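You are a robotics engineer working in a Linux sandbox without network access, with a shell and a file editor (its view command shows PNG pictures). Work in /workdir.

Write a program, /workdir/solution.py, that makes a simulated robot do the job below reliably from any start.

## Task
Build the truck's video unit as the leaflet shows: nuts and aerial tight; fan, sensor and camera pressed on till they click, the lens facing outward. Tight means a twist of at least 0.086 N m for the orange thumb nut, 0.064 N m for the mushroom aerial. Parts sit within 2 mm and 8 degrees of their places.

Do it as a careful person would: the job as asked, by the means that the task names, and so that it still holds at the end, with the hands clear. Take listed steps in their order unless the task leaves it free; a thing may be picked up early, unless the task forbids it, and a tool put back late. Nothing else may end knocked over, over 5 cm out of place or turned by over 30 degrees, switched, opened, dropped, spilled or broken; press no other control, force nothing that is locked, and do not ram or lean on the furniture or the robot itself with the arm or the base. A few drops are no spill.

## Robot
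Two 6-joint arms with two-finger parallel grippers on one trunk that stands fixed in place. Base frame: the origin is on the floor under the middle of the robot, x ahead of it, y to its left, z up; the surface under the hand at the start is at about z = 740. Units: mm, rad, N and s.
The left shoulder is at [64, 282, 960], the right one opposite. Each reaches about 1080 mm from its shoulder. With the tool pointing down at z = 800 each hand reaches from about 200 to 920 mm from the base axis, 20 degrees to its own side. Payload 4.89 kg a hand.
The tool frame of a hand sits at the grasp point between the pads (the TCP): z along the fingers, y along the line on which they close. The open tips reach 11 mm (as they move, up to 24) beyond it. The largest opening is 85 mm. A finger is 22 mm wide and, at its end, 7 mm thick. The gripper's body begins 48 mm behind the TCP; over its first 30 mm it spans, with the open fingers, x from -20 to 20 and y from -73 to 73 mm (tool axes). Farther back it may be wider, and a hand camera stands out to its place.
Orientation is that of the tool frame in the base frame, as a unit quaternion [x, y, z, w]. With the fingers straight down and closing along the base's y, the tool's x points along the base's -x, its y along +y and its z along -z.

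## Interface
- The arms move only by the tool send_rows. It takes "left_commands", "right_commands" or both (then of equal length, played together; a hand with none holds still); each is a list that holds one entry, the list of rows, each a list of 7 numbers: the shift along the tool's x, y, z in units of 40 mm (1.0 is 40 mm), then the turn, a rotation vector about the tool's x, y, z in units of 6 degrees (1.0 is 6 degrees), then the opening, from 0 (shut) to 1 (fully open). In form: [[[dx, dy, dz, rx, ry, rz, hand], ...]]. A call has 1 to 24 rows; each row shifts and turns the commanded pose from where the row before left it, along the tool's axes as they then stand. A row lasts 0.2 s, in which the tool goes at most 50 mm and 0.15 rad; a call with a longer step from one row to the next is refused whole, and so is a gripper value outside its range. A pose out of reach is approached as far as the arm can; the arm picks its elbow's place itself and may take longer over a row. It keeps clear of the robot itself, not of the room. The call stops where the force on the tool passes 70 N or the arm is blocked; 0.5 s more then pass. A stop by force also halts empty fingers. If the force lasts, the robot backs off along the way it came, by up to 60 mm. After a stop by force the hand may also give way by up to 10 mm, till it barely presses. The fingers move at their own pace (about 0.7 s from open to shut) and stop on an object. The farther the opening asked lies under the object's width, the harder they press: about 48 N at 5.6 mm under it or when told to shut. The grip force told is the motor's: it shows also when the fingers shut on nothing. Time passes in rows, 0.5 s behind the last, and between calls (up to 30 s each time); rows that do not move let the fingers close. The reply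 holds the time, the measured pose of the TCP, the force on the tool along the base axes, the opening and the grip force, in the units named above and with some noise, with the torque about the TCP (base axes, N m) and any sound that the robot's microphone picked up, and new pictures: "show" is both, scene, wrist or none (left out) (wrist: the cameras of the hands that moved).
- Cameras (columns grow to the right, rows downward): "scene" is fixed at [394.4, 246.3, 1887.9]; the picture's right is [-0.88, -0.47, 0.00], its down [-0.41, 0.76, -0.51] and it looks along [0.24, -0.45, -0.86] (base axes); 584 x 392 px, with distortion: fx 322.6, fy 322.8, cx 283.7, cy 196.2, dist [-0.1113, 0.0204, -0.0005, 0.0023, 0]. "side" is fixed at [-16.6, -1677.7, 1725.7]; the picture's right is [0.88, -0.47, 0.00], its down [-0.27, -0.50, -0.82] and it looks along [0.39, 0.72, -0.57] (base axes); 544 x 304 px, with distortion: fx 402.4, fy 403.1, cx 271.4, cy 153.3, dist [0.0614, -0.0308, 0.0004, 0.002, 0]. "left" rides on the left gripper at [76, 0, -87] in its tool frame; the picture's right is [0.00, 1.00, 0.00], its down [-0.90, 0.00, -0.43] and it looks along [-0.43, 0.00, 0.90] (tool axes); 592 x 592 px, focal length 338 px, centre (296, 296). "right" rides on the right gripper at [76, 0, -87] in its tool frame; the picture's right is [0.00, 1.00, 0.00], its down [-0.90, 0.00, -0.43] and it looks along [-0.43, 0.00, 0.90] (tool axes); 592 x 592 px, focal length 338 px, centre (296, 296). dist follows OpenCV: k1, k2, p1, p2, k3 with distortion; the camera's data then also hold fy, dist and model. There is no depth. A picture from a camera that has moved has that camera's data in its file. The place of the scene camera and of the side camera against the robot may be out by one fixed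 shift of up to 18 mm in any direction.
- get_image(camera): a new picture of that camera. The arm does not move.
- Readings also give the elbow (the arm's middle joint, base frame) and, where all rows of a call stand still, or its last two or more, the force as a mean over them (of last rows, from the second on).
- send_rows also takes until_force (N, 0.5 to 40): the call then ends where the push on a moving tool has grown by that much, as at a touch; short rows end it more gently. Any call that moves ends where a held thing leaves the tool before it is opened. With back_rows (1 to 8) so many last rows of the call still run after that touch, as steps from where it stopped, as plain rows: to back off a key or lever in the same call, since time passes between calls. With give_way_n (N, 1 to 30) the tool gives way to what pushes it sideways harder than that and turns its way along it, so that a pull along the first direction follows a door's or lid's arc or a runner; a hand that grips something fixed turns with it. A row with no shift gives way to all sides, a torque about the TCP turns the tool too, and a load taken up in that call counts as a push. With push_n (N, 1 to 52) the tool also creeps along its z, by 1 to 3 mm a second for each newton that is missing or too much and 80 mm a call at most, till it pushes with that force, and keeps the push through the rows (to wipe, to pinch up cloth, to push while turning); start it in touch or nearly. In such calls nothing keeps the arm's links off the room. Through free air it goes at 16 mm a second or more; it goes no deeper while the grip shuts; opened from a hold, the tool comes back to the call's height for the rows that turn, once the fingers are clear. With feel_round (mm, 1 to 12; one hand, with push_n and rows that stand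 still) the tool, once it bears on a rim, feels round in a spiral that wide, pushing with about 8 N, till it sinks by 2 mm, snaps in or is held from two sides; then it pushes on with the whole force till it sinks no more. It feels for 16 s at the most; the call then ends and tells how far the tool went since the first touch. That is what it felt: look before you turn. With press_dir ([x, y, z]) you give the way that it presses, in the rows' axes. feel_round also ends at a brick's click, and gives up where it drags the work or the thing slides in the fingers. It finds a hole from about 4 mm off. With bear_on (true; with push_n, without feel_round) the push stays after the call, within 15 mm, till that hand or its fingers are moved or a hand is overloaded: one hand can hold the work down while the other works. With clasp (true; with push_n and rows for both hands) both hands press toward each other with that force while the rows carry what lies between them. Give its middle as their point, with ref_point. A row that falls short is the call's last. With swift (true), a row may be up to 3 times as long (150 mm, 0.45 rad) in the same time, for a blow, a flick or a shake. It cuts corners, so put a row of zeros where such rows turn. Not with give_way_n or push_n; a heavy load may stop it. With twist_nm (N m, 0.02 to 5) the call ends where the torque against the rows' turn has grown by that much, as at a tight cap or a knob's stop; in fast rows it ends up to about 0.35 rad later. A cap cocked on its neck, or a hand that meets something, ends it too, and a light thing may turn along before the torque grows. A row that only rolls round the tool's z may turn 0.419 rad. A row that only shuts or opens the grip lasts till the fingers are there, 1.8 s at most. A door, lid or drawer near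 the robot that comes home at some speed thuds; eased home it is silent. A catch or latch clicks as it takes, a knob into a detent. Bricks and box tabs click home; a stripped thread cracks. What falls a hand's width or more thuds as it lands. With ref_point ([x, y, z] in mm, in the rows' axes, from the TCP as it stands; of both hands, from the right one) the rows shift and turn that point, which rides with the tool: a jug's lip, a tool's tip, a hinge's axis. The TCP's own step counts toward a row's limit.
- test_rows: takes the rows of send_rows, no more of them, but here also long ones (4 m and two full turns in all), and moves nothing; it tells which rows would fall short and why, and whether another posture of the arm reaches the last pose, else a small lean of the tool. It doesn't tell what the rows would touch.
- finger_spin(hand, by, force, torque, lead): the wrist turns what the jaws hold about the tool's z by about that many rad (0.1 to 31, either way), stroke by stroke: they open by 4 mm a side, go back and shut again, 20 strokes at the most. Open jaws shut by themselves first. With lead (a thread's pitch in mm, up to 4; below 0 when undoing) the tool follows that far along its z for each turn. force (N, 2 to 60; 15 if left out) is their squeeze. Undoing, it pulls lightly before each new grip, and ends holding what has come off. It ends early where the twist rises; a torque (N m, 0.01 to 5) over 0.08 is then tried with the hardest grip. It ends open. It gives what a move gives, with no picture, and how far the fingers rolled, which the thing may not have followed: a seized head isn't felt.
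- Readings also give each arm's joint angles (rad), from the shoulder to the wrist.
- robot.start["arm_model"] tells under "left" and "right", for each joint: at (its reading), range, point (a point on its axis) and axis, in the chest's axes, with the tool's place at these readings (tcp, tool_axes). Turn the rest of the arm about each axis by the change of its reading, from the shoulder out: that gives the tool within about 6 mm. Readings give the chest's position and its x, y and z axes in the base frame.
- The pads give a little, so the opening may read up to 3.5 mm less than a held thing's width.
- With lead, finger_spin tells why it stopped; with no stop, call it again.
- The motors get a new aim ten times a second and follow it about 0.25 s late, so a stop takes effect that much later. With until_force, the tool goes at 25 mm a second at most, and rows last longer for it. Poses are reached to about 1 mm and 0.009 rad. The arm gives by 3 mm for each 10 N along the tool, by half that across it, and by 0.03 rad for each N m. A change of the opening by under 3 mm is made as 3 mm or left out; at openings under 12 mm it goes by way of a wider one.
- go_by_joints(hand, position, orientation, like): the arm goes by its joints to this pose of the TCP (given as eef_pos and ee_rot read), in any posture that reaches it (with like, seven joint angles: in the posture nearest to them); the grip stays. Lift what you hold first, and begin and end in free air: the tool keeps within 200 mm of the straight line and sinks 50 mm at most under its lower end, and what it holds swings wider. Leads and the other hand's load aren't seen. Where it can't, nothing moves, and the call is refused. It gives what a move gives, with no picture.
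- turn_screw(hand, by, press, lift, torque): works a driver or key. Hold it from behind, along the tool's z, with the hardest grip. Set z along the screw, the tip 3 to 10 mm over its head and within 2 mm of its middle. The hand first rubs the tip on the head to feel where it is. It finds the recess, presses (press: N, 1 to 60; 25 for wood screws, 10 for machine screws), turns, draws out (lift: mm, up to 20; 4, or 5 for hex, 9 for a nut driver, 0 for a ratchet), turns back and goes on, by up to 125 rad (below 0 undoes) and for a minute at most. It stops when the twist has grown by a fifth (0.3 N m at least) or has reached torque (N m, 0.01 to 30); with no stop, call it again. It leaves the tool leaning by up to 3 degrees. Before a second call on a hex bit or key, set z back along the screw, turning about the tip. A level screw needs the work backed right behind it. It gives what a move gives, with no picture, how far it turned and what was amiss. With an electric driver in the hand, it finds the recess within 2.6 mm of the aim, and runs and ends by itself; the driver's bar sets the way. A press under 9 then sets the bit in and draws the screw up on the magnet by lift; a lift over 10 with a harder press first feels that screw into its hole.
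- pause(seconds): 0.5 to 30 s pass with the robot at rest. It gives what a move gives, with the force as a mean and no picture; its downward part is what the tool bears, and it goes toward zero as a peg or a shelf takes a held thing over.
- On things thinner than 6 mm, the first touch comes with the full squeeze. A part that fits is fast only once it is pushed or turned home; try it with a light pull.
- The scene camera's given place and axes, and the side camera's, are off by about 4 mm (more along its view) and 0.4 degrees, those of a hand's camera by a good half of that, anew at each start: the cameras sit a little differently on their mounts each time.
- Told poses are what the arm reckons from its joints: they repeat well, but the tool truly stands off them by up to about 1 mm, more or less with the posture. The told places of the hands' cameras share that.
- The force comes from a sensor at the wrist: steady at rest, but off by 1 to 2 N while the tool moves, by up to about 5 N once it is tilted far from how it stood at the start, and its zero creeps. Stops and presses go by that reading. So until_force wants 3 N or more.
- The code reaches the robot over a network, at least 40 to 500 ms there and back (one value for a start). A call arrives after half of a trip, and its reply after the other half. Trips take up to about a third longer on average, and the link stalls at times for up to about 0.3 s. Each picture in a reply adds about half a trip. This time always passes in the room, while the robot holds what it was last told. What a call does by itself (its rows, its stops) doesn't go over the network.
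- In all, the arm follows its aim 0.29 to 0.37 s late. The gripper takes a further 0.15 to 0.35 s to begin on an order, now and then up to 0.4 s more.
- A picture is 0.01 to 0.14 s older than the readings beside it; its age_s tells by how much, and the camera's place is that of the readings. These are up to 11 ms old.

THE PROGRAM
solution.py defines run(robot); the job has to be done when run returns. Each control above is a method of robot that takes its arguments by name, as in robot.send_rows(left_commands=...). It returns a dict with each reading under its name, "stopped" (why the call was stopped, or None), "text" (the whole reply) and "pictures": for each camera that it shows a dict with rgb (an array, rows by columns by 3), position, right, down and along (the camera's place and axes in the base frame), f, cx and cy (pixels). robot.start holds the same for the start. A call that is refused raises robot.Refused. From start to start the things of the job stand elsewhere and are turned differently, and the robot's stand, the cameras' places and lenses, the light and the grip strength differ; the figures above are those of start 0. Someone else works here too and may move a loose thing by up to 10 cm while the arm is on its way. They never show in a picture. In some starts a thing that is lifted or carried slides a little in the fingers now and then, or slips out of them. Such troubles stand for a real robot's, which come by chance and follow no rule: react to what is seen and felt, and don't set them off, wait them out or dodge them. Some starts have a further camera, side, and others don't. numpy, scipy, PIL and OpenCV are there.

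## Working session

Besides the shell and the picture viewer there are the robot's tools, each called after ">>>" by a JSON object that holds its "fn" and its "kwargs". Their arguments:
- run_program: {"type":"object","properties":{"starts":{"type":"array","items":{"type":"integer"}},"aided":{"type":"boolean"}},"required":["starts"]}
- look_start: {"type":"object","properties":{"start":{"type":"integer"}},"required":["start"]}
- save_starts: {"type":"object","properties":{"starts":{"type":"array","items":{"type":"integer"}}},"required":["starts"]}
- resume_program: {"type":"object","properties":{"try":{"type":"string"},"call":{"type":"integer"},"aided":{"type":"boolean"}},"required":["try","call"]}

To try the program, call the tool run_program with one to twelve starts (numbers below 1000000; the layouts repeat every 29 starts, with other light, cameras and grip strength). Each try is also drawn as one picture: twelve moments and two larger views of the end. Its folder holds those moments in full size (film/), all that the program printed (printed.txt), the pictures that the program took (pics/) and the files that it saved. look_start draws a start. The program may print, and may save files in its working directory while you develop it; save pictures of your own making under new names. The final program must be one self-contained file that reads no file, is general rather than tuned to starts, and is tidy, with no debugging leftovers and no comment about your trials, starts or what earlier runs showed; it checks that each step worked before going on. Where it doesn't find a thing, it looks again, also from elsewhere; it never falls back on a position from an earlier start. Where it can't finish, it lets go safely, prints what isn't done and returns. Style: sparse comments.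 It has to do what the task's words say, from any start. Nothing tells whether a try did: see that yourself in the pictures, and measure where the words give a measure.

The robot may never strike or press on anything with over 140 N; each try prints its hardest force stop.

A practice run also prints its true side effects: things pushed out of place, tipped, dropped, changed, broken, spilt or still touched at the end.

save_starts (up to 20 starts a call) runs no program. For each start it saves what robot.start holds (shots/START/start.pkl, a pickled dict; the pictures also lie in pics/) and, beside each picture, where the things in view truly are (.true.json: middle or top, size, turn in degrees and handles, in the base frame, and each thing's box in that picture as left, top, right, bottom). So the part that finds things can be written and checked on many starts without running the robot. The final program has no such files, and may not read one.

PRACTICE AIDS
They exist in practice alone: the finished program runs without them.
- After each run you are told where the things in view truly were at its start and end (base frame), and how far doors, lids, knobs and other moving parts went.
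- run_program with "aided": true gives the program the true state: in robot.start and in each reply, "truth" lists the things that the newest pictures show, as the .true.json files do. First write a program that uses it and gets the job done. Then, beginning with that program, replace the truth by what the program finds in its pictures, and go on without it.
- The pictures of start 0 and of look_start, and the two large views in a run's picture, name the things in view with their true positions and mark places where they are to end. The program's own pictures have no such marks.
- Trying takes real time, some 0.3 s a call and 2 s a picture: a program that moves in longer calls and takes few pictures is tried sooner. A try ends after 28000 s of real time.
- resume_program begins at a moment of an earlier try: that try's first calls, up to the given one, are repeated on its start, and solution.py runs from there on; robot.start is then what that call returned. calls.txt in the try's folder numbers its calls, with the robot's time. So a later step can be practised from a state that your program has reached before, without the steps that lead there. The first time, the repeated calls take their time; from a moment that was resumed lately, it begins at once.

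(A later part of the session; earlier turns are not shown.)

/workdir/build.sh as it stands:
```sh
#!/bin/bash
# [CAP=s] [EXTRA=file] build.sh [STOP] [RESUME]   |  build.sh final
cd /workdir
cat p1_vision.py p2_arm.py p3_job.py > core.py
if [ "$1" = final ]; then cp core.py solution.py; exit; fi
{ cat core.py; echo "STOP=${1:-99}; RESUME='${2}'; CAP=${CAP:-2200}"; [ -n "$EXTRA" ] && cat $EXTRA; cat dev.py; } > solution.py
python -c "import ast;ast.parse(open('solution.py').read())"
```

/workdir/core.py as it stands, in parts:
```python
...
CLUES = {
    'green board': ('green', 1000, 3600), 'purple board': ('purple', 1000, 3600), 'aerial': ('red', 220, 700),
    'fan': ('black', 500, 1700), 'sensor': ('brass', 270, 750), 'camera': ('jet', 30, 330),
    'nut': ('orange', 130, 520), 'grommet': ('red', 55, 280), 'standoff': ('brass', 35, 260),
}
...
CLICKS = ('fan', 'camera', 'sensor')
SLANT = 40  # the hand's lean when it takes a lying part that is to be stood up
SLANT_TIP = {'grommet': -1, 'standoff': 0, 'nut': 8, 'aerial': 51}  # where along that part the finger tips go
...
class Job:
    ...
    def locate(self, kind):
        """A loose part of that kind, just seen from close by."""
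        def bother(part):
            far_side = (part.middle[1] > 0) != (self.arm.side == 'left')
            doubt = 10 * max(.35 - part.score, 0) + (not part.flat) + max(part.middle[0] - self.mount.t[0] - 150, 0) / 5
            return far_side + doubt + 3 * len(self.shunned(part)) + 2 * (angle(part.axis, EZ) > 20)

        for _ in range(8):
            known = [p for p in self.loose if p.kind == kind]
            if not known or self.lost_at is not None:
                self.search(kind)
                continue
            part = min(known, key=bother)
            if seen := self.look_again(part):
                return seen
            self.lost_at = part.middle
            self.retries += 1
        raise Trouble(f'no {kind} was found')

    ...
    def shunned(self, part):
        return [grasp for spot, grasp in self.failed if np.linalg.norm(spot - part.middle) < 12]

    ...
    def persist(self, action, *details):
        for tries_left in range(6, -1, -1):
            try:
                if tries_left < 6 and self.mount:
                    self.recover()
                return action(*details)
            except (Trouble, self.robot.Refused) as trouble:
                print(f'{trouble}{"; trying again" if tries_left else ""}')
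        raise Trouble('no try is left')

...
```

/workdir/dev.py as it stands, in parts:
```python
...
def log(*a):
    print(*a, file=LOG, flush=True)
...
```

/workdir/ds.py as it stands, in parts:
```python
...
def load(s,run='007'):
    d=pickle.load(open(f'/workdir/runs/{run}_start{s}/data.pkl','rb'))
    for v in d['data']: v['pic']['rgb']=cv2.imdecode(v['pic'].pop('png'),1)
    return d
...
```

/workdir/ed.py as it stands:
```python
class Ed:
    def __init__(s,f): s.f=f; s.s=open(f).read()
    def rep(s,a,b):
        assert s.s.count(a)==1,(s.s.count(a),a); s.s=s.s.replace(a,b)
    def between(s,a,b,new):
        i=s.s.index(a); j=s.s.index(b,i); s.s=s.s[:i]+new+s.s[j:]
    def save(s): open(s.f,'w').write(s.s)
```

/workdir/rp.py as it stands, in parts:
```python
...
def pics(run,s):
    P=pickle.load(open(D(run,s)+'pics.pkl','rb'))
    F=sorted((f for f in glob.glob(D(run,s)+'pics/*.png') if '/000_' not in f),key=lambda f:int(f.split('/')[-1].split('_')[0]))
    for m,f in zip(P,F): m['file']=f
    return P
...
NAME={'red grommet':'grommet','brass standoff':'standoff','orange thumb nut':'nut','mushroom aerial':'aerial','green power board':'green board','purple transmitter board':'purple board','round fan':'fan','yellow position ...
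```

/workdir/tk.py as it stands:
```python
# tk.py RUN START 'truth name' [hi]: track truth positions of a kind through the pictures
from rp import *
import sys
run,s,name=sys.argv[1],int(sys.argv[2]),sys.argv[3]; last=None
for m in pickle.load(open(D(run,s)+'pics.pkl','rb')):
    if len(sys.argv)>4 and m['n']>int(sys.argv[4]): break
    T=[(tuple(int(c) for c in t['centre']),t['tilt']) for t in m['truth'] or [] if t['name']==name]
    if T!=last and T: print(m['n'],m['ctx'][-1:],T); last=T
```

```bash
cd /workdir && cat > fp.py <<'E'
# fp.py RUN...: false and true detections in the notes
from rp import *
import sys,collections
R=re.compile(r'<([a-z ]+) ([-\d.]+) ([-\d.]+) ([-\d.]+) ax\[([^\]]*)\] s([\d.]+) low([\d.]+)>')
true=collections.defaultdict(list); false=collections.defaultdict(list)
for run in sys.argv[1:]:
  for d in glob.glob('runs/%s_start*'%run):
    s=int(d.split('start')[1]); P={m['n']:m for m in pickle.load(open(d+'/pics.pkl','rb'))}; recent=[]
    for l in open(d+'/log.txt'):
        g=re.match(r'\s+#(\d+) picture',l)
        if g and int(g.group(1)) in P: recent=(recent+[P[int(g.group(1))]])[-7:]
        if '< note' in l:
            T=[t for m in recent for t in m['truth'] or []]; M=recent[-1]['mount'][1]
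            for k,x,y,z,ax,sc,low in R.findall(l):
                c=np.array([x,y,z],float); ok=any(NAME.get(t['name'])==k and np.linalg.norm(c-t['centre'])<16 for t in T)
                (true if ok else false)[k].append((float(sc),run,s,recent[-1]['n'],recent[-1]['ctx'][-1],(c-M).round().tolist(),float(low),round(np.degrees(np.arccos(np.clip(float(ax.split()[2]),-1,1))))))
for k in CLUES:
    sc=np.array([t[0] for t in true[k]]); print(k,'true',len(sc),np.percentile(sc,[0,1,5,25,50]),'false',len(false[k]))
    seen=set()
    for f in sorted(false[k],reverse=True):
        key=(f[1],f[2],round(f[5][0]/15),round(f[5][1]/15))
        if key not in seen and len(seen)<12: seen.add(key); print('    ',f)
E
python fp.py 016 018
```

```text
green board true 101 [0.2  0.22 0.26 0.33 0.41] false 0
purple board true 188 [0.18 0.2  0.21 0.33 0.41] false 0
aerial true 209 [0.23 0.25 0.28 0.35 0.38] false 0
fan true 202 [0.19 0.23 0.31 0.42 0.47] false 0
sensor true 197 [0.2  0.22 0.25 0.31 0.38] false 0
camera true 181 [0.19 0.21 0.24 0.29 0.35] false 39
     (0.32, '018', 70, 987, 'inspect', [-132.0, -6.0, 7.0], 738.0, 30)
     (0.3, '018', 70, 397, 'inspect', [-128.0, -10.0, 21.0], 752.8, 33)
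     (0.26, '018', 72, 417, 'search', [167.0, -105.0, 14.0], 744.8, 50)
     (0.25, '018', 70, 868, 'search', [245.0, -117.0, 7.0], 737.8, 143)
     (0.23, '018', 70, 66, 'get_bearings', [222.0, -47.0, 6.0], 738.0, 32)
     (0.23, '016', 60, 229, 'search', [-40.0, 240.0, 22.0], 755.3, 38)
     (0.23, '016', 58, 66, 'get_bearings', [180.0, -60.0, 6.0], 737.8, 70)
     (0.22, '018', 70, 1081, 'search', [211.0, -140.0, 21.0], 751.9, 47)
     (0.22, '018', 70, 37, 'get_bearings', [-36.0, 156.0, 11.0], 742.9, 70)
     (0.21, '018', 77, 33, 'get_bearings', [194.0, -153.0, 10.0], 742.7, 34)
     (0.21, '016', 58, 66, 'get_bearings', [180.0, -82.0, 4.0], 735.9, 66)
     (0.19, '018', 81, 63, 'get_bearings', [-128.0, -126.0, 6.0], 738.7, 125)
nut true 358 [0.21 0.28 0.35 0.43 0.48] false 0
grommet true 336 [0.34 0.4  0.43 0.5  0.56] false 1
     (0.29, '018', 80, 127, 'inspect', [45.0, 318.0, 3.0], 748.0, 103)
standoff true 686 [0.16 0.19 0.23 0.3  0.37] false 16
     (0.34, '018', 74, 99, 'search', [-89.0, -20.0, -3.0], 741.1, 110)
     (0.33, '018', 70, 1481, 'search', [102.0, -224.0, -2.0], 743.3, 100)
     (0.27, '018', 70, 774, 'inspect', [-30.0, 121.0, -7.0], 735.6, 14)
     (0.26, '018', 70, 1150, 'inspect', [59.0, -89.0, -2.0], 741.7, 68)
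     (0.21, '016', 49, 267, 'inspect', [-78.0, 42.0, -6.0], 737.8, 63)
     (0.2, '016', 58, 37, 'get_bearings', [-100.0, 124.0, 1.0], 742.6, 20)
```

```bash
cd /workdir && cat > e1.py <<'E'
from ed import Ed
j=Ed('p3_job.py')
j.rep("""        for _ in range(8):
            known = [p for p in self.loose if p.kind == kind]
            if not known or self.lost_at is not None:
""","""        for attempt in range(8):
            known = [p for p in self.loose if p.kind == kind]
            doubtful = attempt < 2 and all(len(self.shunned(p)) > 2 for p in known)
            if not known or doubtful or self.lost_at is not None:
""")
j.rep("""        for tries_left in range(6, -1, -1):
            try:
                if tries_left < 6 and self.mount:""","""        for attempt in range(TRIES):
            try:
                if attempt and self.mount:""")
j.rep("""{"; trying again" if tries_left else ""}""","""{"; trying again" if attempt < TRIES - 1 else ""}""")
j.rep("SLANT = 40 ","TRIES = 9  # for each step\nSLANT = 40 ")
j.save()
E
python e1.py && CAP=2400 ./build.sh 99 && python -m pyflakes core.py 2>/dev/null; cp p?_*.py bak/
```

```text
(no output)
```

>>> {"fn": "run_program", "kwargs": {"starts": [70,78,82,83,84,85,86,87,88,89,90,91], "aided": true}}

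```text
start 70: the program ran to its end; ended at 1322 s after 673 calls; force stops 0; side effects: none; picture: runs/019_start70/film.png
truly, at the start (base frame, mm): red grommet middle [712.0, 107.0, 751.0], turned 25.0 degrees; red grommet middle [640.0, -26.0, 746.0], turned -85.0 degrees; brass standoff middle [865.0, -4.0, 753.0], turned 113.0 degrees; red grommet middle [705.0, -29.0, 751.0], turned -94.0 degrees; brass standoff middle [633.0, -112.0, 747.0], turned -134.0 degrees; red grommet middle [670.0, 185.0, 751.0], turned 93.0 degrees; brass standoff middle [723.0, -190.0, 753.0], turned -178.0 degrees; green power board middle [728.0, 202.0, 752.0], turned -27.0 degrees; purple transmitter board middle [638.0, 49.0, 754.0], turned 49.0 degrees; orange thumb nut middle [866.0, 323.0, 748.0], turned -168.0 degrees; orange thumb nut middle [868.0, 240.0, 754.0], turned 77.0 degrees; round fan middle [840.0, 180.0, 751.0], turned -90.0 degrees; white camera middle [635.0, 176.0, 754.0], turned 105.0 degrees; yellow position sensor middle [868.0, -163.0, 753.0], turned -161.0 degrees; mushroom aerial middle [846.0, -48.0, 756.0], turned 145.0 degrees; folded club t-shirt middle [701.0, -328.0, 771.0], turned -89.0 degrees
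truly, at the end (base frame, mm): red grommet middle [786.0, 37.0, 756.0], turned 180.0 degrees; green power board middle [766.0, 57.0, 767.0], turned -90.0 degrees; purple transmitter board middle [766.0, 57.0, 787.0], turned -90.0 degrees; orange thumb nut middle [746.0, 77.0, 789.0], turned 158.0 degrees; orange thumb nut middle [786.0, 37.0, 789.0], turned 73.0 degrees; round fan middle [766.0, 57.0, 795.0], turned -113.0 degrees; white camera middle [766.0, 120.0, 765.0], turned -90.0 degrees; yellow position sensor middle [749.0, -1.0, 758.0], turned -85.0 degrees; mushroom aerial middle [783.0, -5.0, 789.0], turned -70.0 degrees; caddy middle [682.0, 417.0, 757.0], turned -90.0 degrees; folded club t-shirt middle [701.0, -328.0, 771.0], turned -89.0 degrees; folded club t-shirt middle [699.0, -336.0, 750.0], turned -91.0 degrees
placed 16 t 1322 cpu 67

start 78: the program ran to its end; ended at 1595 s after 796 calls; force stops 0; side effects: none; picture: runs/019_start78/film.png
truly, at the start (base frame, mm): red grommet middle [793.0, 69.0, 751.0], turned 132.0 degrees; brass standoff middle [747.0, 190.0, 753.0], turned -119.0 degrees; red grommet middle [760.0, 158.0, 751.0], turned -80.0 degrees; brass standoff middle [639.0, 175.0, 753.0], turned -122.0 degrees; red grommet middle [713.0, -86.0, 751.0], turned -32.0 degrees; brass standoff middle [786.0, -191.0, 753.0], turned -116.0 degrees; red grommet middle [776.0, -72.0, 751.0], turned -16.0 degrees; brass standoff middle [835.0, -176.0, 745.0], turned 95.0 degrees; green power board middle [811.0, 271.0, 752.0], turned -168.0 degrees; purple transmitter board middle [618.0, -139.0, 756.0], turned 146.0 degrees; orange thumb nut middle [697.0, 164.0, 754.0], turned -151.0 degrees; orange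 thumb nut middle [591.0, 201.0, 748.0], turned -163.0 degrees; round fan middle [830.0, -70.0, 751.0], turned 75.0 degrees; white camera middle [675.0, 312.0, 758.0], turned -148.0 degrees; yellow position sensor middle [753.0, -150.0, 753.0], turned 57.0 degrees; mushroom aerial middle [648.0, 75.0, 755.0], turned -172.0 degrees
truly, at the end (base frame, mm): brass standoff middle [713.0, 94.0, 756.0], turned -110.0 degrees; brass standoff middle [695.0, 35.0, 770.0], turned 69.0 degrees; green power board middle [716.0, 55.0, 767.0], turned -92.0 degrees; purple transmitter board middle [715.0, 55.0, 787.0], turned -92.0 degrees; orange thumb nut middle [735.0, 33.0, 789.0], turned -169.0 degrees; orange thumb nut middle [697.0, 75.0, 789.0], turned 36.0 degrees; round fan middle [715.0, 55.0, 795.0], turned 46.0 degrees; white camera middle [718.0, 117.0, 765.0], turned -90.0 degrees; yellow position sensor middle [697.0, -3.0, 758.0], turned 93.0 degrees; mushroom aerial middle [731.0, -8.0, 789.0], turned -142.0 degrees; caddy middle [632.0, 417.0, 757.0], turned -90.0 degrees; folded club t-shirt middle [651.0, -328.0, 771.0], turned -89.0 degrees; folded club t-shirt middle [649.0, -336.0, 750.0], turned -91.0 degrees
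the hand met something near the standoff; trying again
the fingers met something over the standoff; trying again
placed 16 t 1595 cpu 123

start 82: the program ran to its end; ended at 1502 s after 668 calls; force stops 0; side effects: none; picture: runs/019_start82/film.png
truly, at the start (base frame, mm): red grommet middle [699.0, 106.0, 751.0], turned -128.0 degrees; brass standoff middle [823.0, -7.0, 753.0], turned 13.0 degrees; red grommet middle [893.0, 195.0, 745.0], turned 158.0 degrees; brass standoff middle [847.0, -144.0, 753.0], turned -127.0 degrees; red grommet middle [696.0, 158.0, 751.0], turned -169.0 degrees; brass standoff middle [633.0, -71.0, 747.0], turned -168.0 degrees; red grommet middle [740.0, 258.0, 751.0], turned -171.0 degrees; brass standoff middle [832.0, 57.0, 753.0], turned -38.0 degrees; green power board middle [748.0, 195.0, 752.0], turned 116.0 degrees; purple transmitter board middle [661.0, 20.0, 756.0], turned 44.0 degrees; orange thumb nut middle [657.0, 221.0, 754.0], turned 161.0 degrees; orange thumb nut middle [846.0, 137.0, 754.0], turned -92.0 degrees; round fan middle [849.0, 256.0, 751.0], turned 125.0 degrees; white camera middle [668.0, 289.0, 760.0], turned 179.0 degrees; yellow position sensor middle [876.0, 45.0, 753.0], turned -59.0 degrees; mushroom aerial middle [810.0, 190.0, 756.0], turned -88.0 degrees
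truly, at the end (base frame, mm): red grommet middle [794.0, 29.0, 756.0], turned -122.0 degrees; red grommet middle [754.0, 32.0, 756.0], turned 174.0 degrees; brass standoff middle [754.0, 32.0, 770.0], turned 88.0 degrees; green power board middle [776.0, 50.0, 767.0], turned -94.0 degrees; purple transmitter board middle [776.0, 51.0, 787.0], turned -95.0 degrees; orange thumb nut middle [794.0, 29.0, 789.0], turned 115.0 degrees; orange thumb nut middle [758.0, 72.0, 789.0], turned 22.0 degrees; round fan middle [776.0, 51.0, 795.0], turned 105.0 degrees; white camera middle [781.0, 114.0, 765.0], turned -94.0 degrees; yellow position sensor middle [755.0, -6.0, 758.0], turned -20.0 degrees; mushroom aerial middle [788.0, -12.0, 789.0], turned 75.0 degrees; caddy middle [682.0, 417.0, 757.0], turned -90.0 degrees; folded club t-shirt middle [701.0, -328.0, 771.0], turned -89.0 degrees; folded club t-shirt middle [699.0, -336.0, 750.0], turned -91.0 degrees
the fingers did not get the camera; trying again
placed 16 t 1502 cpu 58

start 83: the program ran to its end; ended at 1399 s after 718 calls; force stops 0; side effects: none; picture: runs/019_start83/film.png
truly, at the start (base frame, mm): red grommet middle [633.0, 258.0, 745.0], turned 19.0 degrees; brass standoff middle [683.0, -115.0, 753.0], turned 67.0 degrees; red grommet middle [839.0, -36.0, 751.0], turned -52.0 degrees; brass standoff middle [721.0, -176.0, 753.0], turned -5.0 degrees; red grommet middle [755.0, 287.0, 751.0], turned 153.0 degrees; brass standoff middle [645.0, 4.0, 747.0], turned 122.0 degrees; red grommet middle [900.0, 118.0, 745.0], turned 68.0 degrees; brass standoff middle [875.0, 56.0, 753.0], turned 173.0 degrees; green power board middle [857.0, 283.0, 752.0], turned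 -5.0 degrees; purple transmitter board middle [633.0, -66.0, 753.0], turned 179.0 degrees; orange thumb nut middle [684.0, 328.0, 748.0], turned 94.0 degrees; orange thumb nut middle [709.0, 165.0, 754.0], turned 151.0 degrees; round fan middle [856.0, -95.0, 751.0], turned 176.0 degrees; white camera middle [822.0, 170.0, 760.0], turned -160.0 degrees; yellow position sensor middle [887.0, -155.0, 750.0], turned -44.0 degrees; mushroom aerial middle [846.0, 20.0, 755.0], turned 5.0 degrees
truly, at the end (base frame, mm): green power board middle [768.0, 60.0, 767.0], turned -90.0 degrees; purple transmitter board middle [768.0, 59.0, 787.0], turned -90.0 degrees; orange thumb nut middle [787.0, 40.0, 789.0], turned -150.0 degrees; orange thumb nut middle [747.0, 80.0, 789.0], turned 54.0 degrees; round fan middle [768.0, 59.0, 795.0], turned 151.0 degrees; white camera middle [768.0, 123.0, 765.0], turned -91.0 degrees; yellow position sensor middle [750.0, 2.0, 758.0], turned 0.0 degrees; mushroom aerial middle [784.0, -2.0, 789.0], turned -68.0 degrees; caddy middle [682.0, 417.0, 757.0], turned -90.0 degrees; folded club t-shirt middle [701.0, -328.0, 771.0], turned -89.0 degrees; folded club t-shirt middle [699.0, -336.0, 750.0], turned -91.0 degrees
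the part slipped out of the fingers; trying again
placed 16 t 1399 cpu 58

start 84: the program ran to its end; ended at 1562 s after 705 calls; force stops 0; side effects: none; picture: runs/019_start84/film.png
truly, at the start (base frame, mm): red grommet middle [653.0, 295.0, 751.0], turned 59.0 degrees; brass standoff middle [573.0, 319.0, 745.0], turned -176.0 degrees; red grommet middle [797.0, 266.0, 745.0], turned 158.0 degrees; brass standoff middle [591.0, 121.0, 753.0], turned 138.0 degrees; red grommet middle [542.0, 17.0, 746.0], turned -91.0 degrees; brass standoff middle [798.0, -177.0, 747.0], turned -154.0 degrees; red grommet middle [798.0, 97.0, 745.0], turned -63.0 degrees; brass standoff middle [618.0, -186.0, 753.0], turned -172.0 degrees; green power board middle [650.0, 228.0, 752.0], turned -79.0 degrees; purple transmitter board middle [750.0, -83.0, 756.0], turned 130.0 degrees; orange thumb nut middle [592.0, 209.0, 754.0], turned 37.0 degrees; orange thumb nut middle [641.0, -92.0, 754.0], turned 172.0 degrees; round fan middle [593.0, 67.0, 751.0], turned 26.0 degrees; white camera middle [729.0, 241.0, 760.0], turned -48.0 degrees; yellow position sensor middle [789.0, -11.0, 747.0], turned -172.0 degrees; mushroom aerial middle [648.0, -137.0, 755.0], turned 180.0 degrees
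truly, at the end (base frame, mm): green power board middle [664.0, 53.0, 767.0], turned -90.0 degrees; purple transmitter board middle [664.0, 53.0, 787.0], turned -90.0 degrees; orange thumb nut middle [684.0, 34.0, 789.0], turned 76.0 degrees; orange thumb nut middle [644.0, 73.0, 789.0], turned 132.0 degrees; round fan middle [664.0, 53.0, 795.0], turned 1.0 degrees; white camera middle [664.0, 116.0, 765.0], turned -90.0 degrees; yellow position sensor middle [648.0, -5.0, 758.0], turned 71.0 degrees; mushroom aerial middle [682.0, -8.0, 789.0], turned -73.0 degrees; caddy middle [582.0, 417.0, 757.0], turned -90.0 degrees; folded club t-shirt middle [601.0, -328.0, 771.0], turned -89.0 degrees; folded club t-shirt middle [599.0, -336.0, 750.0], turned -91.0 degrees; stopwatch middle [721.0, 437.0, 748.0], turned -82.0 degrees; transponder middle [715.0, 360.0, 748.0], turned -102.0 degrees
the part slipped out of the fingers; trying again
the part slipped out of the fingers; trying again
placed 16 t 1561 cpu 60

start 85: the program ran to its end; ended at 1416 s after 640 calls; force stops 0; side effects: none; picture: runs/019_start85/film.png
truly, at the start (base frame, mm): red grommet middle [748.0, 316.0, 745.0], turned 92.0 degrees; brass standoff middle [660.0, -133.0, 753.0], turned 54.0 degrees; red grommet middle [554.0, 66.0, 751.0], turned -25.0 degrees; brass standoff middle [599.0, 120.0, 753.0], turned -32.0 degrees; red grommet middle [603.0, -141.0, 751.0], turned 39.0 degrees; brass standoff middle [701.0, -192.0, 753.0], turned -42.0 degrees; red grommet middle [626.0, -97.0, 751.0], turned -102.0 degrees; brass standoff middle [534.0, -108.0, 747.0], turned -11.0 degrees; green power board middle [531.0, 293.0, 750.0], turned 1.0 degrees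; purple transmitter board middle [657.0, 196.0, 756.0], turned -33.0 degrees; orange thumb nut middle [740.0, 131.0, 754.0], turned -43.0 degrees; orange thumb nut middle [558.0, 131.0, 754.0], turned 44.0 degrees; round fan middle [649.0, 281.0, 751.0], turned 115.0 degrees; white camera middle [801.0, 281.0, 754.0], turned 125.0 degrees; yellow position sensor middle [769.0, -65.0, 753.0], turned 94.0 degrees; mushroom aerial middle [783.0, -144.0, 753.0], turned -12.0 degrees
truly, at the end (base frame, mm): green power board middle [664.0, 53.0, 767.0], turned -90.0 degrees; purple transmitter board middle [664.0, 52.0, 787.0], turned -90.0 degrees; orange thumb nut middle [645.0, 73.0, 789.0], turned 41.0 degrees; orange thumb nut middle [685.0, 33.0, 789.0], turned -149.0 degrees; round fan middle [664.0, 52.0, 795.0], turned -123.0 degrees; white camera middle [665.0, 116.0, 765.0], turned -90.0 degrees; yellow position sensor middle [648.0, -5.0, 758.0], turned 130.0 degrees; mushroom aerial middle [682.0, -9.0, 789.0], turned -101.0 degrees; caddy middle [582.0, 417.0, 757.0], turned -90.0 degrees; folded club t-shirt middle [601.0, -328.0, 771.0], turned -89.0 degrees; folded club t-shirt middle [599.0, -336.0, 750.0], turned -91.0 degrees; stopwatch middle [721.0, 437.0, 748.0], turned -82.0 degrees; transponder middle [715.0, 360.0, 748.0], turned -102.0 degrees
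the fingers did not get the fan; trying again
placed 16 t 1416 cpu 50

start 86: the program ran to its end; ended at 1597 s after 723 calls; force stops 0; side effects: none; picture: runs/019_start86/film.png
truly, at the start (base frame, mm): red grommet middle [579.0, 97.0, 751.0], turned -14.0 degrees; brass standoff middle [688.0, 160.0, 753.0], turned 102.0 degrees; red grommet middle [619.0, 285.0, 751.0], turned 114.0 degrees; brass standoff middle [560.0, 230.0, 753.0], turned 104.0 degrees; red grommet middle [696.0, 211.0, 751.0], turned -146.0 degrees; brass standoff middle [799.0, 9.0, 747.0], turned 151.0 degrees; red grommet middle [611.0, 65.0, 751.0], turned 114.0 degrees; brass standoff middle [651.0, 161.0, 753.0], turned 10.0 degrees; green power board middle [534.0, 4.0, 750.0], turned -69.0 degrees; purple transmitter board middle [681.0, -65.0, 756.0], turned -2.0 degrees; orange thumb nut middle [786.0, 128.0, 750.0], turned 50.0 degrees; orange thumb nut middle [733.0, -42.0, 754.0], turned -138.0 degrees; round fan middle [781.0, 289.0, 750.0], turned -167.0 degrees; white camera middle [662.0, 301.0, 760.0], turned 155.0 degrees; yellow position sensor middle [660.0, -134.0, 753.0], turned 11.0 degrees; mushroom aerial middle [555.0, -95.0, 752.0], turned 136.0 degrees
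truly, at the end (base frame, mm): green power board middle [667.0, 55.0, 767.0], turned -90.0 degrees; purple transmitter board middle [667.0, 55.0, 787.0], turned -90.0 degrees; orange thumb nut middle [687.0, 35.0, 789.0], turned 73.0 degrees; orange thumb nut middle [647.0, 75.0, 789.0], turned 129.0 degrees; round fan middle [667.0, 55.0, 795.0], turned 152.0 degrees; white camera middle [666.0, 118.0, 765.0], turned -90.0 degrees; yellow position sensor middle [650.0, -3.0, 758.0], turned 53.0 degrees; mushroom aerial middle [684.0, -7.0, 789.0], turned -82.0 degrees; caddy middle [582.0, 417.0, 757.0], turned -90.0 degrees; folded club t-shirt middle [601.0, -328.0, 771.0], turned -89.0 degrees; folded club t-shirt middle [599.0, -336.0, 750.0], turned -91.0 degrees; stopwatch middle [721.0, 437.0, 748.0], turned -82.0 degrees; transponder middle [715.0, 360.0, 748.0], turned -102.0 degrees
the part slipped out of the fingers; trying again
the fingers did not get the standoff; trying again
the part slipped out of the fingers; trying again
placed 16 t 1597 cpu 55

start 87: the program ran to its end; ended at 1317 s after 649 calls; force stops 0; side effects: none; picture: runs/019_start87/film.png
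truly, at the start (base frame, mm): red grommet middle [583.0, 67.0, 745.0], turned -33.0 degrees; brass standoff middle [617.0, -99.0, 753.0], turned 111.0 degrees; red grommet middle [850.0, 45.0, 745.0], turned -93.0 degrees; brass standoff middle [739.0, 161.0, 753.0], turned -113.0 degrees; red grommet middle [735.0, 232.0, 751.0], turned -102.0 degrees; brass standoff middle [582.0, -37.0, 747.0], turned 39.0 degrees; red grommet middle [683.0, 255.0, 751.0], turned -117.0 degrees; brass standoff middle [756.0, -184.0, 753.0], turned -20.0 degrees; green power board middle [594.0, 195.0, 751.0], turned 1.0 degrees; purple transmitter board middle [803.0, -112.0, 756.0], turned -171.0 degrees; orange thumb nut middle [835.0, 184.0, 750.0], turned 26.0 degrees; orange thumb nut middle [788.0, -170.0, 754.0], turned -3.0 degrees; round fan middle [684.0, 166.0, 751.0], turned 177.0 degrees; white camera middle [723.0, 280.0, 760.0], turned 127.0 degrees; yellow position sensor middle [836.0, 90.0, 750.0], turned 49.0 degrees; mushroom aerial middle [876.0, -19.0, 749.0], turned -171.0 degrees
truly, at the end (base frame, mm): red grommet middle [698.0, 41.0, 756.0], turned -138.0 degrees; brass standoff middle [698.0, 41.0, 770.0], turned -68.0 degrees; green power board middle [720.0, 59.0, 767.0], turned -94.0 degrees; purple transmitter board middle [720.0, 59.0, 787.0], turned -94.0 degrees; orange thumb nut middle [738.0, 38.0, 789.0], turned -119.0 degrees; orange thumb nut middle [702.0, 81.0, 789.0], turned 127.0 degrees; round fan middle [720.0, 59.0, 795.0], turned 171.0 degrees; white camera middle [725.0, 122.0, 765.0], turned -94.0 degrees; yellow position sensor middle [699.0, 3.0, 758.0], turned 116.0 degrees; mushroom aerial middle [732.0, -4.0, 789.0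], turned -136.0 degrees; caddy middle [632.0, 417.0, 757.0], turned -90.0 degrees; folded club t-shirt middle [651.0, -328.0, 771.0], turned -89.0 degrees; folded club t-shirt middle [649.0, -336.0, 750.0], turned -91.0 degrees
the part slipped out of the fingers; trying again
placed 16 t 1317 cpu 85

start 88: the program ran to its end; ended at 1401 s after 680 calls; force stops 0; side effects: none; picture: runs/019_start88/film.png
truly, at the start (base frame, mm): red grommet middle [541.0, 207.0, 745.0], turned -96.0 degrees; brass standoff middle [537.0, -189.0, 747.0], turned 73.0 degrees; red grommet middle [586.0, 214.0, 751.0], turned -109.0 degrees; brass standoff middle [618.0, 181.0, 753.0], turned 5.0 degrees; red grommet middle [693.0, 256.0, 751.0], turned -127.0 degrees; brass standoff middle [622.0, -106.0, 753.0], turned -112.0 degrees; red grommet middle [739.0, 111.0, 751.0], turned 56.0 degrees; brass standoff middle [604.0, 112.0, 753.0], turned -168.0 degrees; green power board middle [534.0, 112.0, 750.0], turned -52.0 degrees; purple transmitter board middle [765.0, -116.0, 756.0], turned -131.0 degrees; orange thumb nut middle [616.0, -48.0, 754.0], turned -167.0 degrees; orange thumb nut middle [584.0, 3.0, 754.0], turned -49.0 degrees; round fan middle [770.0, 290.0, 751.0], turned -33.0 degrees; white camera middle [757.0, 223.0, 760.0], turned 178.0 degrees; yellow position sensor middle [531.0, -54.0, 747.0], turned -44.0 degrees; mushroom aerial middle [723.0, -34.0, 756.0], turned 101.0 degrees
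truly, at the end (base frame, mm): green power board middle [663.0, 55.0, 767.0], turned -90.0 degrees; purple transmitter board middle [663.0, 55.0, 787.0], turned -90.0 degrees; orange thumb nut middle [644.0, 75.0, 789.0], turned 130.0 degrees; orange thumb nut middle [684.0, 35.0, 789.0], turned -180.0 degrees; round fan middle [663.0, 55.0, 795.0], turned -57.0 degrees; white camera middle [664.0, 118.0, 765.0], turned -90.0 degrees; yellow position sensor middle [647.0, -3.0, 758.0], turned -179.0 degrees; mushroom aerial middle [681.0, -7.0, 789.0], turned -101.0 degrees; caddy middle [582.0, 417.0, 757.0], turned -90.0 degrees; folded club t-shirt middle [601.0, -328.0, 771.0], turned -89.0 degrees; folded club t-shirt middle [599.0, -336.0, 750.0], turned -91.0 degrees; stopwatch middle [721.0, 437.0, 748.0], turned -82.0 degrees; transponder middle [715.0, 360.0, 748.0], turned -102.0 degrees
placed 16 t 1401 cpu 72

start 89: the program ran to its end; ended at 1239 s after 640 calls; force stops 0; side effects: none; picture: runs/019_start89/film.png
truly, at the start (base frame, mm): red grommet middle [727.0, 301.0, 751.0], turned -152.0 degrees; brass standoff middle [709.0, 222.0, 753.0], turned 21.0 degrees; red grommet middle [767.0, 214.0, 751.0], turned 9.0 degrees; brass standoff middle [743.0, -117.0, 753.0], turned 83.0 degrees; red grommet middle [636.0, 295.0, 751.0], turned -115.0 degrees; brass standoff middle [556.0, 81.0, 753.0], turned -143.0 degrees; red grommet middle [608.0, 86.0, 751.0], turned 75.0 degrees; brass standoff middle [597.0, 4.0, 753.0], turned -114.0 degrees; green power board middle [757.0, -31.0, 752.0], turned -71.0 degrees; purple transmitter board middle [665.0, -80.0, 756.0], turned -90.0 degrees; orange thumb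 nut middle [532.0, -180.0, 748.0], turned -125.0 degrees; orange thumb nut middle [579.0, 42.0, 754.0], turned -44.0 degrees; round fan middle [773.0, 278.0, 751.0], turned 173.0 degrees; white camera middle [654.0, 179.0, 760.0], turned -152.0 degrees; yellow position sensor middle [797.0, 123.0, 747.0], turned 176.0 degrees; mushroom aerial middle [746.0, 152.0, 756.0], turned 80.0 degrees
truly, at the end (base frame, mm): red grommet middle [645.0, 35.0, 756.0], turned 30.0 degrees; brass standoff middle [645.0, 36.0, 770.0], turned 106.0 degrees; green power board middle [665.0, 55.0, 767.0], turned -89.0 degrees; purple transmitter board middle [665.0, 56.0, 787.0], turned -90.0 degrees; orange thumb nut middle [645.0, 76.0, 789.0], turned -79.0 degrees; orange thumb nut middle [686.0, 36.0, 789.0], turned -149.0 degrees; round fan middle [665.0, 56.0, 795.0], turned 156.0 degrees; white camera middle [665.0, 119.0, 765.0], turned -90.0 degrees; yellow position sensor middle [649.0, -2.0, 758.0], turned -151.0 degrees; mushroom aerial middle [683.0, -6.0, 789.0], turned 108.0 degrees; caddy middle [582.0, 417.0, 757.0], turned -90.0 degrees; folded club t-shirt middle [601.0, -328.0, 771.0], turned -89.0 degrees; folded club t-shirt middle [599.0, -336.0, 750.0], turned -91.0 degrees; stopwatch middle [721.0, 437.0, 748.0], turned -82.0 degrees; transponder middle [715.0, 360.0, 748.0], turned -102.0 degrees
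the fingers did not get the nut; trying again
placed 16 t 1238 cpu 65

start 90: the program ran to its end; ended at 1382 s after 681 calls; force stops 0; side effects: none; picture: runs/019_start90/film.png
truly, at the start (base frame, mm): red grommet middle [820.0, 39.0, 751.0], turned 127.0 degrees; red grommet middle [822.0, 227.0, 751.0], turned -128.0 degrees; brass standoff middle [786.0, 10.0, 753.0], turned -12.0 degrees; red grommet middle [625.0, 317.0, 745.0], turned -169.0 degrees; brass standoff middle [842.0, -112.0, 747.0], turned -169.0 degrees; red grommet middle [584.0, 227.0, 745.0], turned -130.0 degrees; brass standoff middle [766.0, 57.0, 753.0], turned -102.0 degrees; green power board middle [691.0, 290.0, 752.0], turned -2.0 degrees; purple transmitter board middle [606.0, 61.0, 756.0], turned 176.0 degrees; orange thumb nut middle [850.0, 188.0, 748.0], turned -84.0 degrees; orange thumb nut middle [611.0, -76.0, 754.0], turned -50.0 degrees; round fan middle [721.0, 213.0, 751.0], turned -142.0 degrees; white camera middle [595.0, 169.0, 758.0], turned -62.0 degrees; yellow position sensor middle [818.0, -50.0, 753.0], turned 159.0 degrees; mushroom aerial middle [675.0, -60.0, 755.0], turned 127.0 degrees; folded club t-shirt middle [651.0, -328.0, 771.0], turned -89.0 degrees
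truly, at the end (base frame, mm): green power board middle [722.0, 57.0, 767.0], turned -91.0 degrees; purple transmitter board middle [722.0, 57.0, 787.0], turned -91.0 degrees; orange thumb nut middle [702.0, 77.0, 789.0], turned 73.0 degrees; orange thumb nut middle [741.0, 36.0, 789.0], turned -163.0 degrees; round fan middle [722.0, 57.0, 795.0], turned -159.0 degrees; white camera middle [723.0, 120.0, 765.0], turned -90.0 degrees; yellow position sensor middle [704.0, -1.0, 758.0], turned -177.0 degrees; mushroom aerial middle [738.0, -6.0, 789.0], turned 175.0 degrees; caddy middle [632.0, 417.0, 757.0], turned -90.0 degrees; folded club t-shirt middle [651.0, -328.0, 771.0], turned -89.0 degrees; folded club t-shirt middle [649.0, -336.0, 750.0], turned -91.0 degrees
the fingers did not get the grommet; trying again
placed 16 t 1382 cpu 55

start 91: the program ran to its end; ended at 1562 s after 741 calls; force stops 0; side effects: none; picture: runs/019_start91/film.png
truly, at the start (base frame, mm): red grommet middle [766.0, 288.0, 751.0], turned 167.0 degrees; brass standoff middle [799.0, -198.0, 747.0], turned -93.0 degrees; red grommet middle [613.0, -1.0, 751.0], turned 71.0 degrees; brass standoff middle [636.0, 170.0, 753.0], turned -142.0 degrees; red grommet middle [595.0, 101.0, 751.0], turned -38.0 degrees; brass standoff middle [796.0, 127.0, 747.0], turned 73.0 degrees; red grommet middle [556.0, 70.0, 751.0], turned 134.0 degrees; brass standoff middle [746.0, -185.0, 753.0], turned 159.0 degrees; green power board middle [696.0, 198.0, 752.0], turned 29.0 degrees; purple transmitter board middle [531.0, -77.0, 754.0], turned -57.0 degrees; orange thumb nut middle [687.0, -185.0, 754.0], turned 109.0 degrees; orange thumb nut middle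 [558.0, 190.0, 754.0], turned -1.0 degrees; round fan middle [721.0, 279.0, 751.0], turned 119.0 degrees; white camera middle [557.0, 111.0, 760.0], turned -64.0 degrees; yellow position sensor middle [715.0, -76.0, 753.0], turned -90.0 degrees; mushroom aerial middle [785.0, -1.0, 753.0], turned 14.0 degrees
truly, at the end (base frame, mm): red grommet middle [686.0, 73.0, 756.0], turned -167.0 degrees; red grommet middle [646.0, 73.0, 756.0], turned -35.0 degrees; brass standoff middle [646.0, 73.0, 770.0], turned 63.0 degrees; brass standoff middle [686.0, 73.0, 770.0], turned 160.0 degrees; green power board middle [666.0, 52.0, 767.0], turned -90.0 degrees; purple transmitter board middle [666.0, 53.0, 787.0], turned -90.0 degrees; orange thumb nut middle [646.0, 73.0, 789.0], turned 131.0 degrees; orange thumb nut middle [686.0, 33.0, 789.0], turned 76.0 degrees; round fan middle [666.0, 53.0, 795.0], turned 98.0 degrees; white camera middle [666.0, 116.0, 765.0], turned -90.0 degrees; yellow position sensor middle [650.0, -5.0, 758.0], turned -40.0 degrees; mushroom aerial middle [684.0, -9.0, 789.0], turned -73.0 degrees; caddy middle [582.0, 417.0, 757.0], turned -90.0 degrees; folded club t-shirt middle [601.0, -328.0, 771.0], turned -89.0 degrees; folded club t-shirt middle [599.0, -336.0, 750.0], turned -91.0 degrees; stopwatch middle [721.0, 437.0, 748.0], turned -82.0 degrees
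the part slipped out of the fingers; trying again
the part slipped out of the fingers; trying again
placed 16 t 1562 cpu 104
```

```bash
cd /workdir; python summ.py 019 78 | cut -c1-900; python tk.py 019 78 'brass standoff' 470 | cut -c1-220
```

```text
019_start78 0:^-0.9 | 1:^0.1 | 2:^1.4 | 3:^-0.3 | 4:^7.8 | 5:^21.1 | 6:^11.7 | 7:^11.4 | 8:!the hand met something near the standoff! SEARCH !the fingers met something over the standoff! SEARCH sl ^15.9 | 9:^26.3 | 10:sl ^32.2 r17 r16 r2 r0 | 11:sl ^29.9 n n r17 r16 r2 r0 | 12:^41.3 press [snap 30] | 13:SEARCH SEARCH SEARCH SEARCH aside ^9.2 push 9.1 FEEL 9.1 ^9.3 push 9.2 FEEL 4.4 press [snap 52] | 14:aside ^1.2 press [snap 30] | 15:sl ^12.9 push 12.8 FEEL 8.0 r15 r0
5 [] [((747, 190, 753), 0), ((639, 175, 753), 0), ((786, -191, 753), 0), ((835, -176, 745), 90)]
12 ['get_bearings'] [((747, 190, 753), 0), ((639, 175, 753), 0), ((835, -176, 745), 90)]
15 ['get_bearings'] [((747, 190, 753), 0), ((639, 175, 753), 0)]
25 ['get_bearings'] [((747, 190, 753), 0), ((639, 175, 753), 0), ((786, -191, 753), 0)]
28 ['get_bearings'] [((747, 190, 753), 0), ((639, 175, 753), 0), ((786, -191, 753), 0), ((835, -176, 745), 90)]
39 ['get_bearings'] [((747, 190, 753), 0), ((786, -191, 753), 0), ((835, -176, 745), 90)]
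42 ['get_bearings'] [((747, 190, 753), 0), ((639, 175, 753), 0), ((786, -191, 753), 0), ((835, -176, 745), 90)]
48 ['get_bearings'] [((747, 190, 753), 0), ((786, -191, 753), 0), ((835, -176, 745), 90)]
54 ['get_bearings'] [((747, 190, 753), 0), ((639, 175, 753), 0), ((786, -191, 753), 0), ((835, -176, 745), 90)]
60 ['get_bearings'] [((747, 190, 753), 0), ((786, -191, 753), 0), ((835, -176, 745), 90)]
78 ['thread_on'] [((747, 190, 753), 0), ((639, 175, 753), 0), ((786, -191, 753), 0), ((835, -176, 745), 90)]
93 ['inspect'] [((747, 190, 753), 0), ((786, -191, 753), 0), ((835, -176, 745), 90)]
96 ['inspect'] [((747, 190, 753), 0), ((639, 175, 753), 0), ((786, -191, 753), 0), ((835, -176, 745), 90)]
116 ['confirm'] [((747, 190, 753), 0), ((786, -191, 753), 0), ((835, -176, 745), 90)]
124 ['inspect'] [((747, 190, 753), 0), ((786, -191, 753), 0)]
142 ['confirm'] [((747, 190, 753), 0), ((835, -176, 745), 90)]
145 ['inspect'] [((747, 190, 753), 0), ((786, -191, 753), 0), ((835, -176, 745), 90)]
156 ['thread_on'] [((747, 190, 753), 0), ((639, 175, 753), 0)]
215 ['thread_on'] [((754, 68, 814), 0), ((639, 175, 753), 0)]
226 ['confirm'] [((695, 74, 770), 0), ((639, 175, 753), 0)]
240 ['thread_on'] [((695, 74, 770), 0), ((701, 93, 813), 0)]
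252 ['confirm'] [((695, 74, 770), 0), ((736, 34, 770), 0)]
258 ['inspect'] [((695, 74, 770), 0), ((736, 34, 770), 0), ((786, -191, 753), 0), ((835, -176, 745), 90)]
272 ['thread_on'] [((695, 74, 770), 0), ((736, 34, 770), 0), ((709, 13, 813), 0)]
284 ['confirm'] [((695, 74, 770), 0), ((736, 34, 770), 0), ((736, 74, 770), 0), ((835, -176, 745), 90)]
288 ['inspect'] [((695, 74, 770), 0), ((736, 34, 770), 0), ((835, -176, 745), 90)]
336 ['set_down'] [((695, 74, 770), 0), ((736, 34, 770), 0), ((776, -81, 812), 90)]
347 ['thread_on'] [((695, 75, 770), 0), ((735, 35, 770), 0), ((719, 105, 756), 90), ((715, -4, 823), 179)]
357 ['confirm'] [((695, 75, 770), 0), ((735, 35, 770), 0), ((719, 105, 756), 90), ((695, 35, 770), 180)]
360 ['inspect'] [((695, 75, 770), 0), ((735, 35, 770), 0)]
363 ['inspect'] [((695, 75, 770), 0), ((735, 35, 770), 0), ((695, 35, 770), 180)]
372 ['thread_on'] [((695, 75, 770), 0), ((735, 35, 770), 0), ((719, 105, 756), 90), ((695, 35, 770), 180)]
387 ['inspect'] [((695, 75, 770), 0), ((719, 105, 756), 90), ((695, 35, 770), 180)]
424 ['confirm'] [((694, 75, 770), 0), ((718, 105, 756), 90), ((694, 34, 770), 180)]
451 ['inspect'] [((695, 74, 770), 0), ((719, 104, 756), 90), ((695, 33, 770), 180)]
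```

```bash
cd /workdir; ls; wc -l p1_vision.py p2_arm.py p3_job.py; ls runs | tail -20
```

```text
a1.py
b1.py
bak
build.sh
c1.py
c2.py
c3.py
c4.py
c5.py
c6.py
c7.py
cal.pkl
cams.py
cm.py
cm2.py
collect.py
core.py
crop.py
cv1.py
dev.py
ds.py
dv.py
e1.py
ed.py
f1.py
fp.py
g1.py
g2.py
h1.py
lg.sh
lib0.py
mont.py
n1.py
n2.py
o1.py
old
p1_vision.py
p2_arm.py
p3_job.py
pics
rp.py
runs
s1.py
shots
solution.py
start0
summ.py
t.py
t2.py
t3.py
t4.py
t5.py
t6.py
t7.py
t8.py
tk.py
tr.sh
v
vis0.py
x_hard.py
x_torque.py
  643 p1_vision.py
  348 p2_arm.py
  642 p3_job.py
 1633 total
018_start74
018_start75
018_start76
018_start77
018_start78
018_start79
018_start80
018_start81
019_start70
019_start78
019_start82
019_start83
019_start84
019_start85
019_start86
019_start87
019_start88
019_start89
019_start90
019_start91
```

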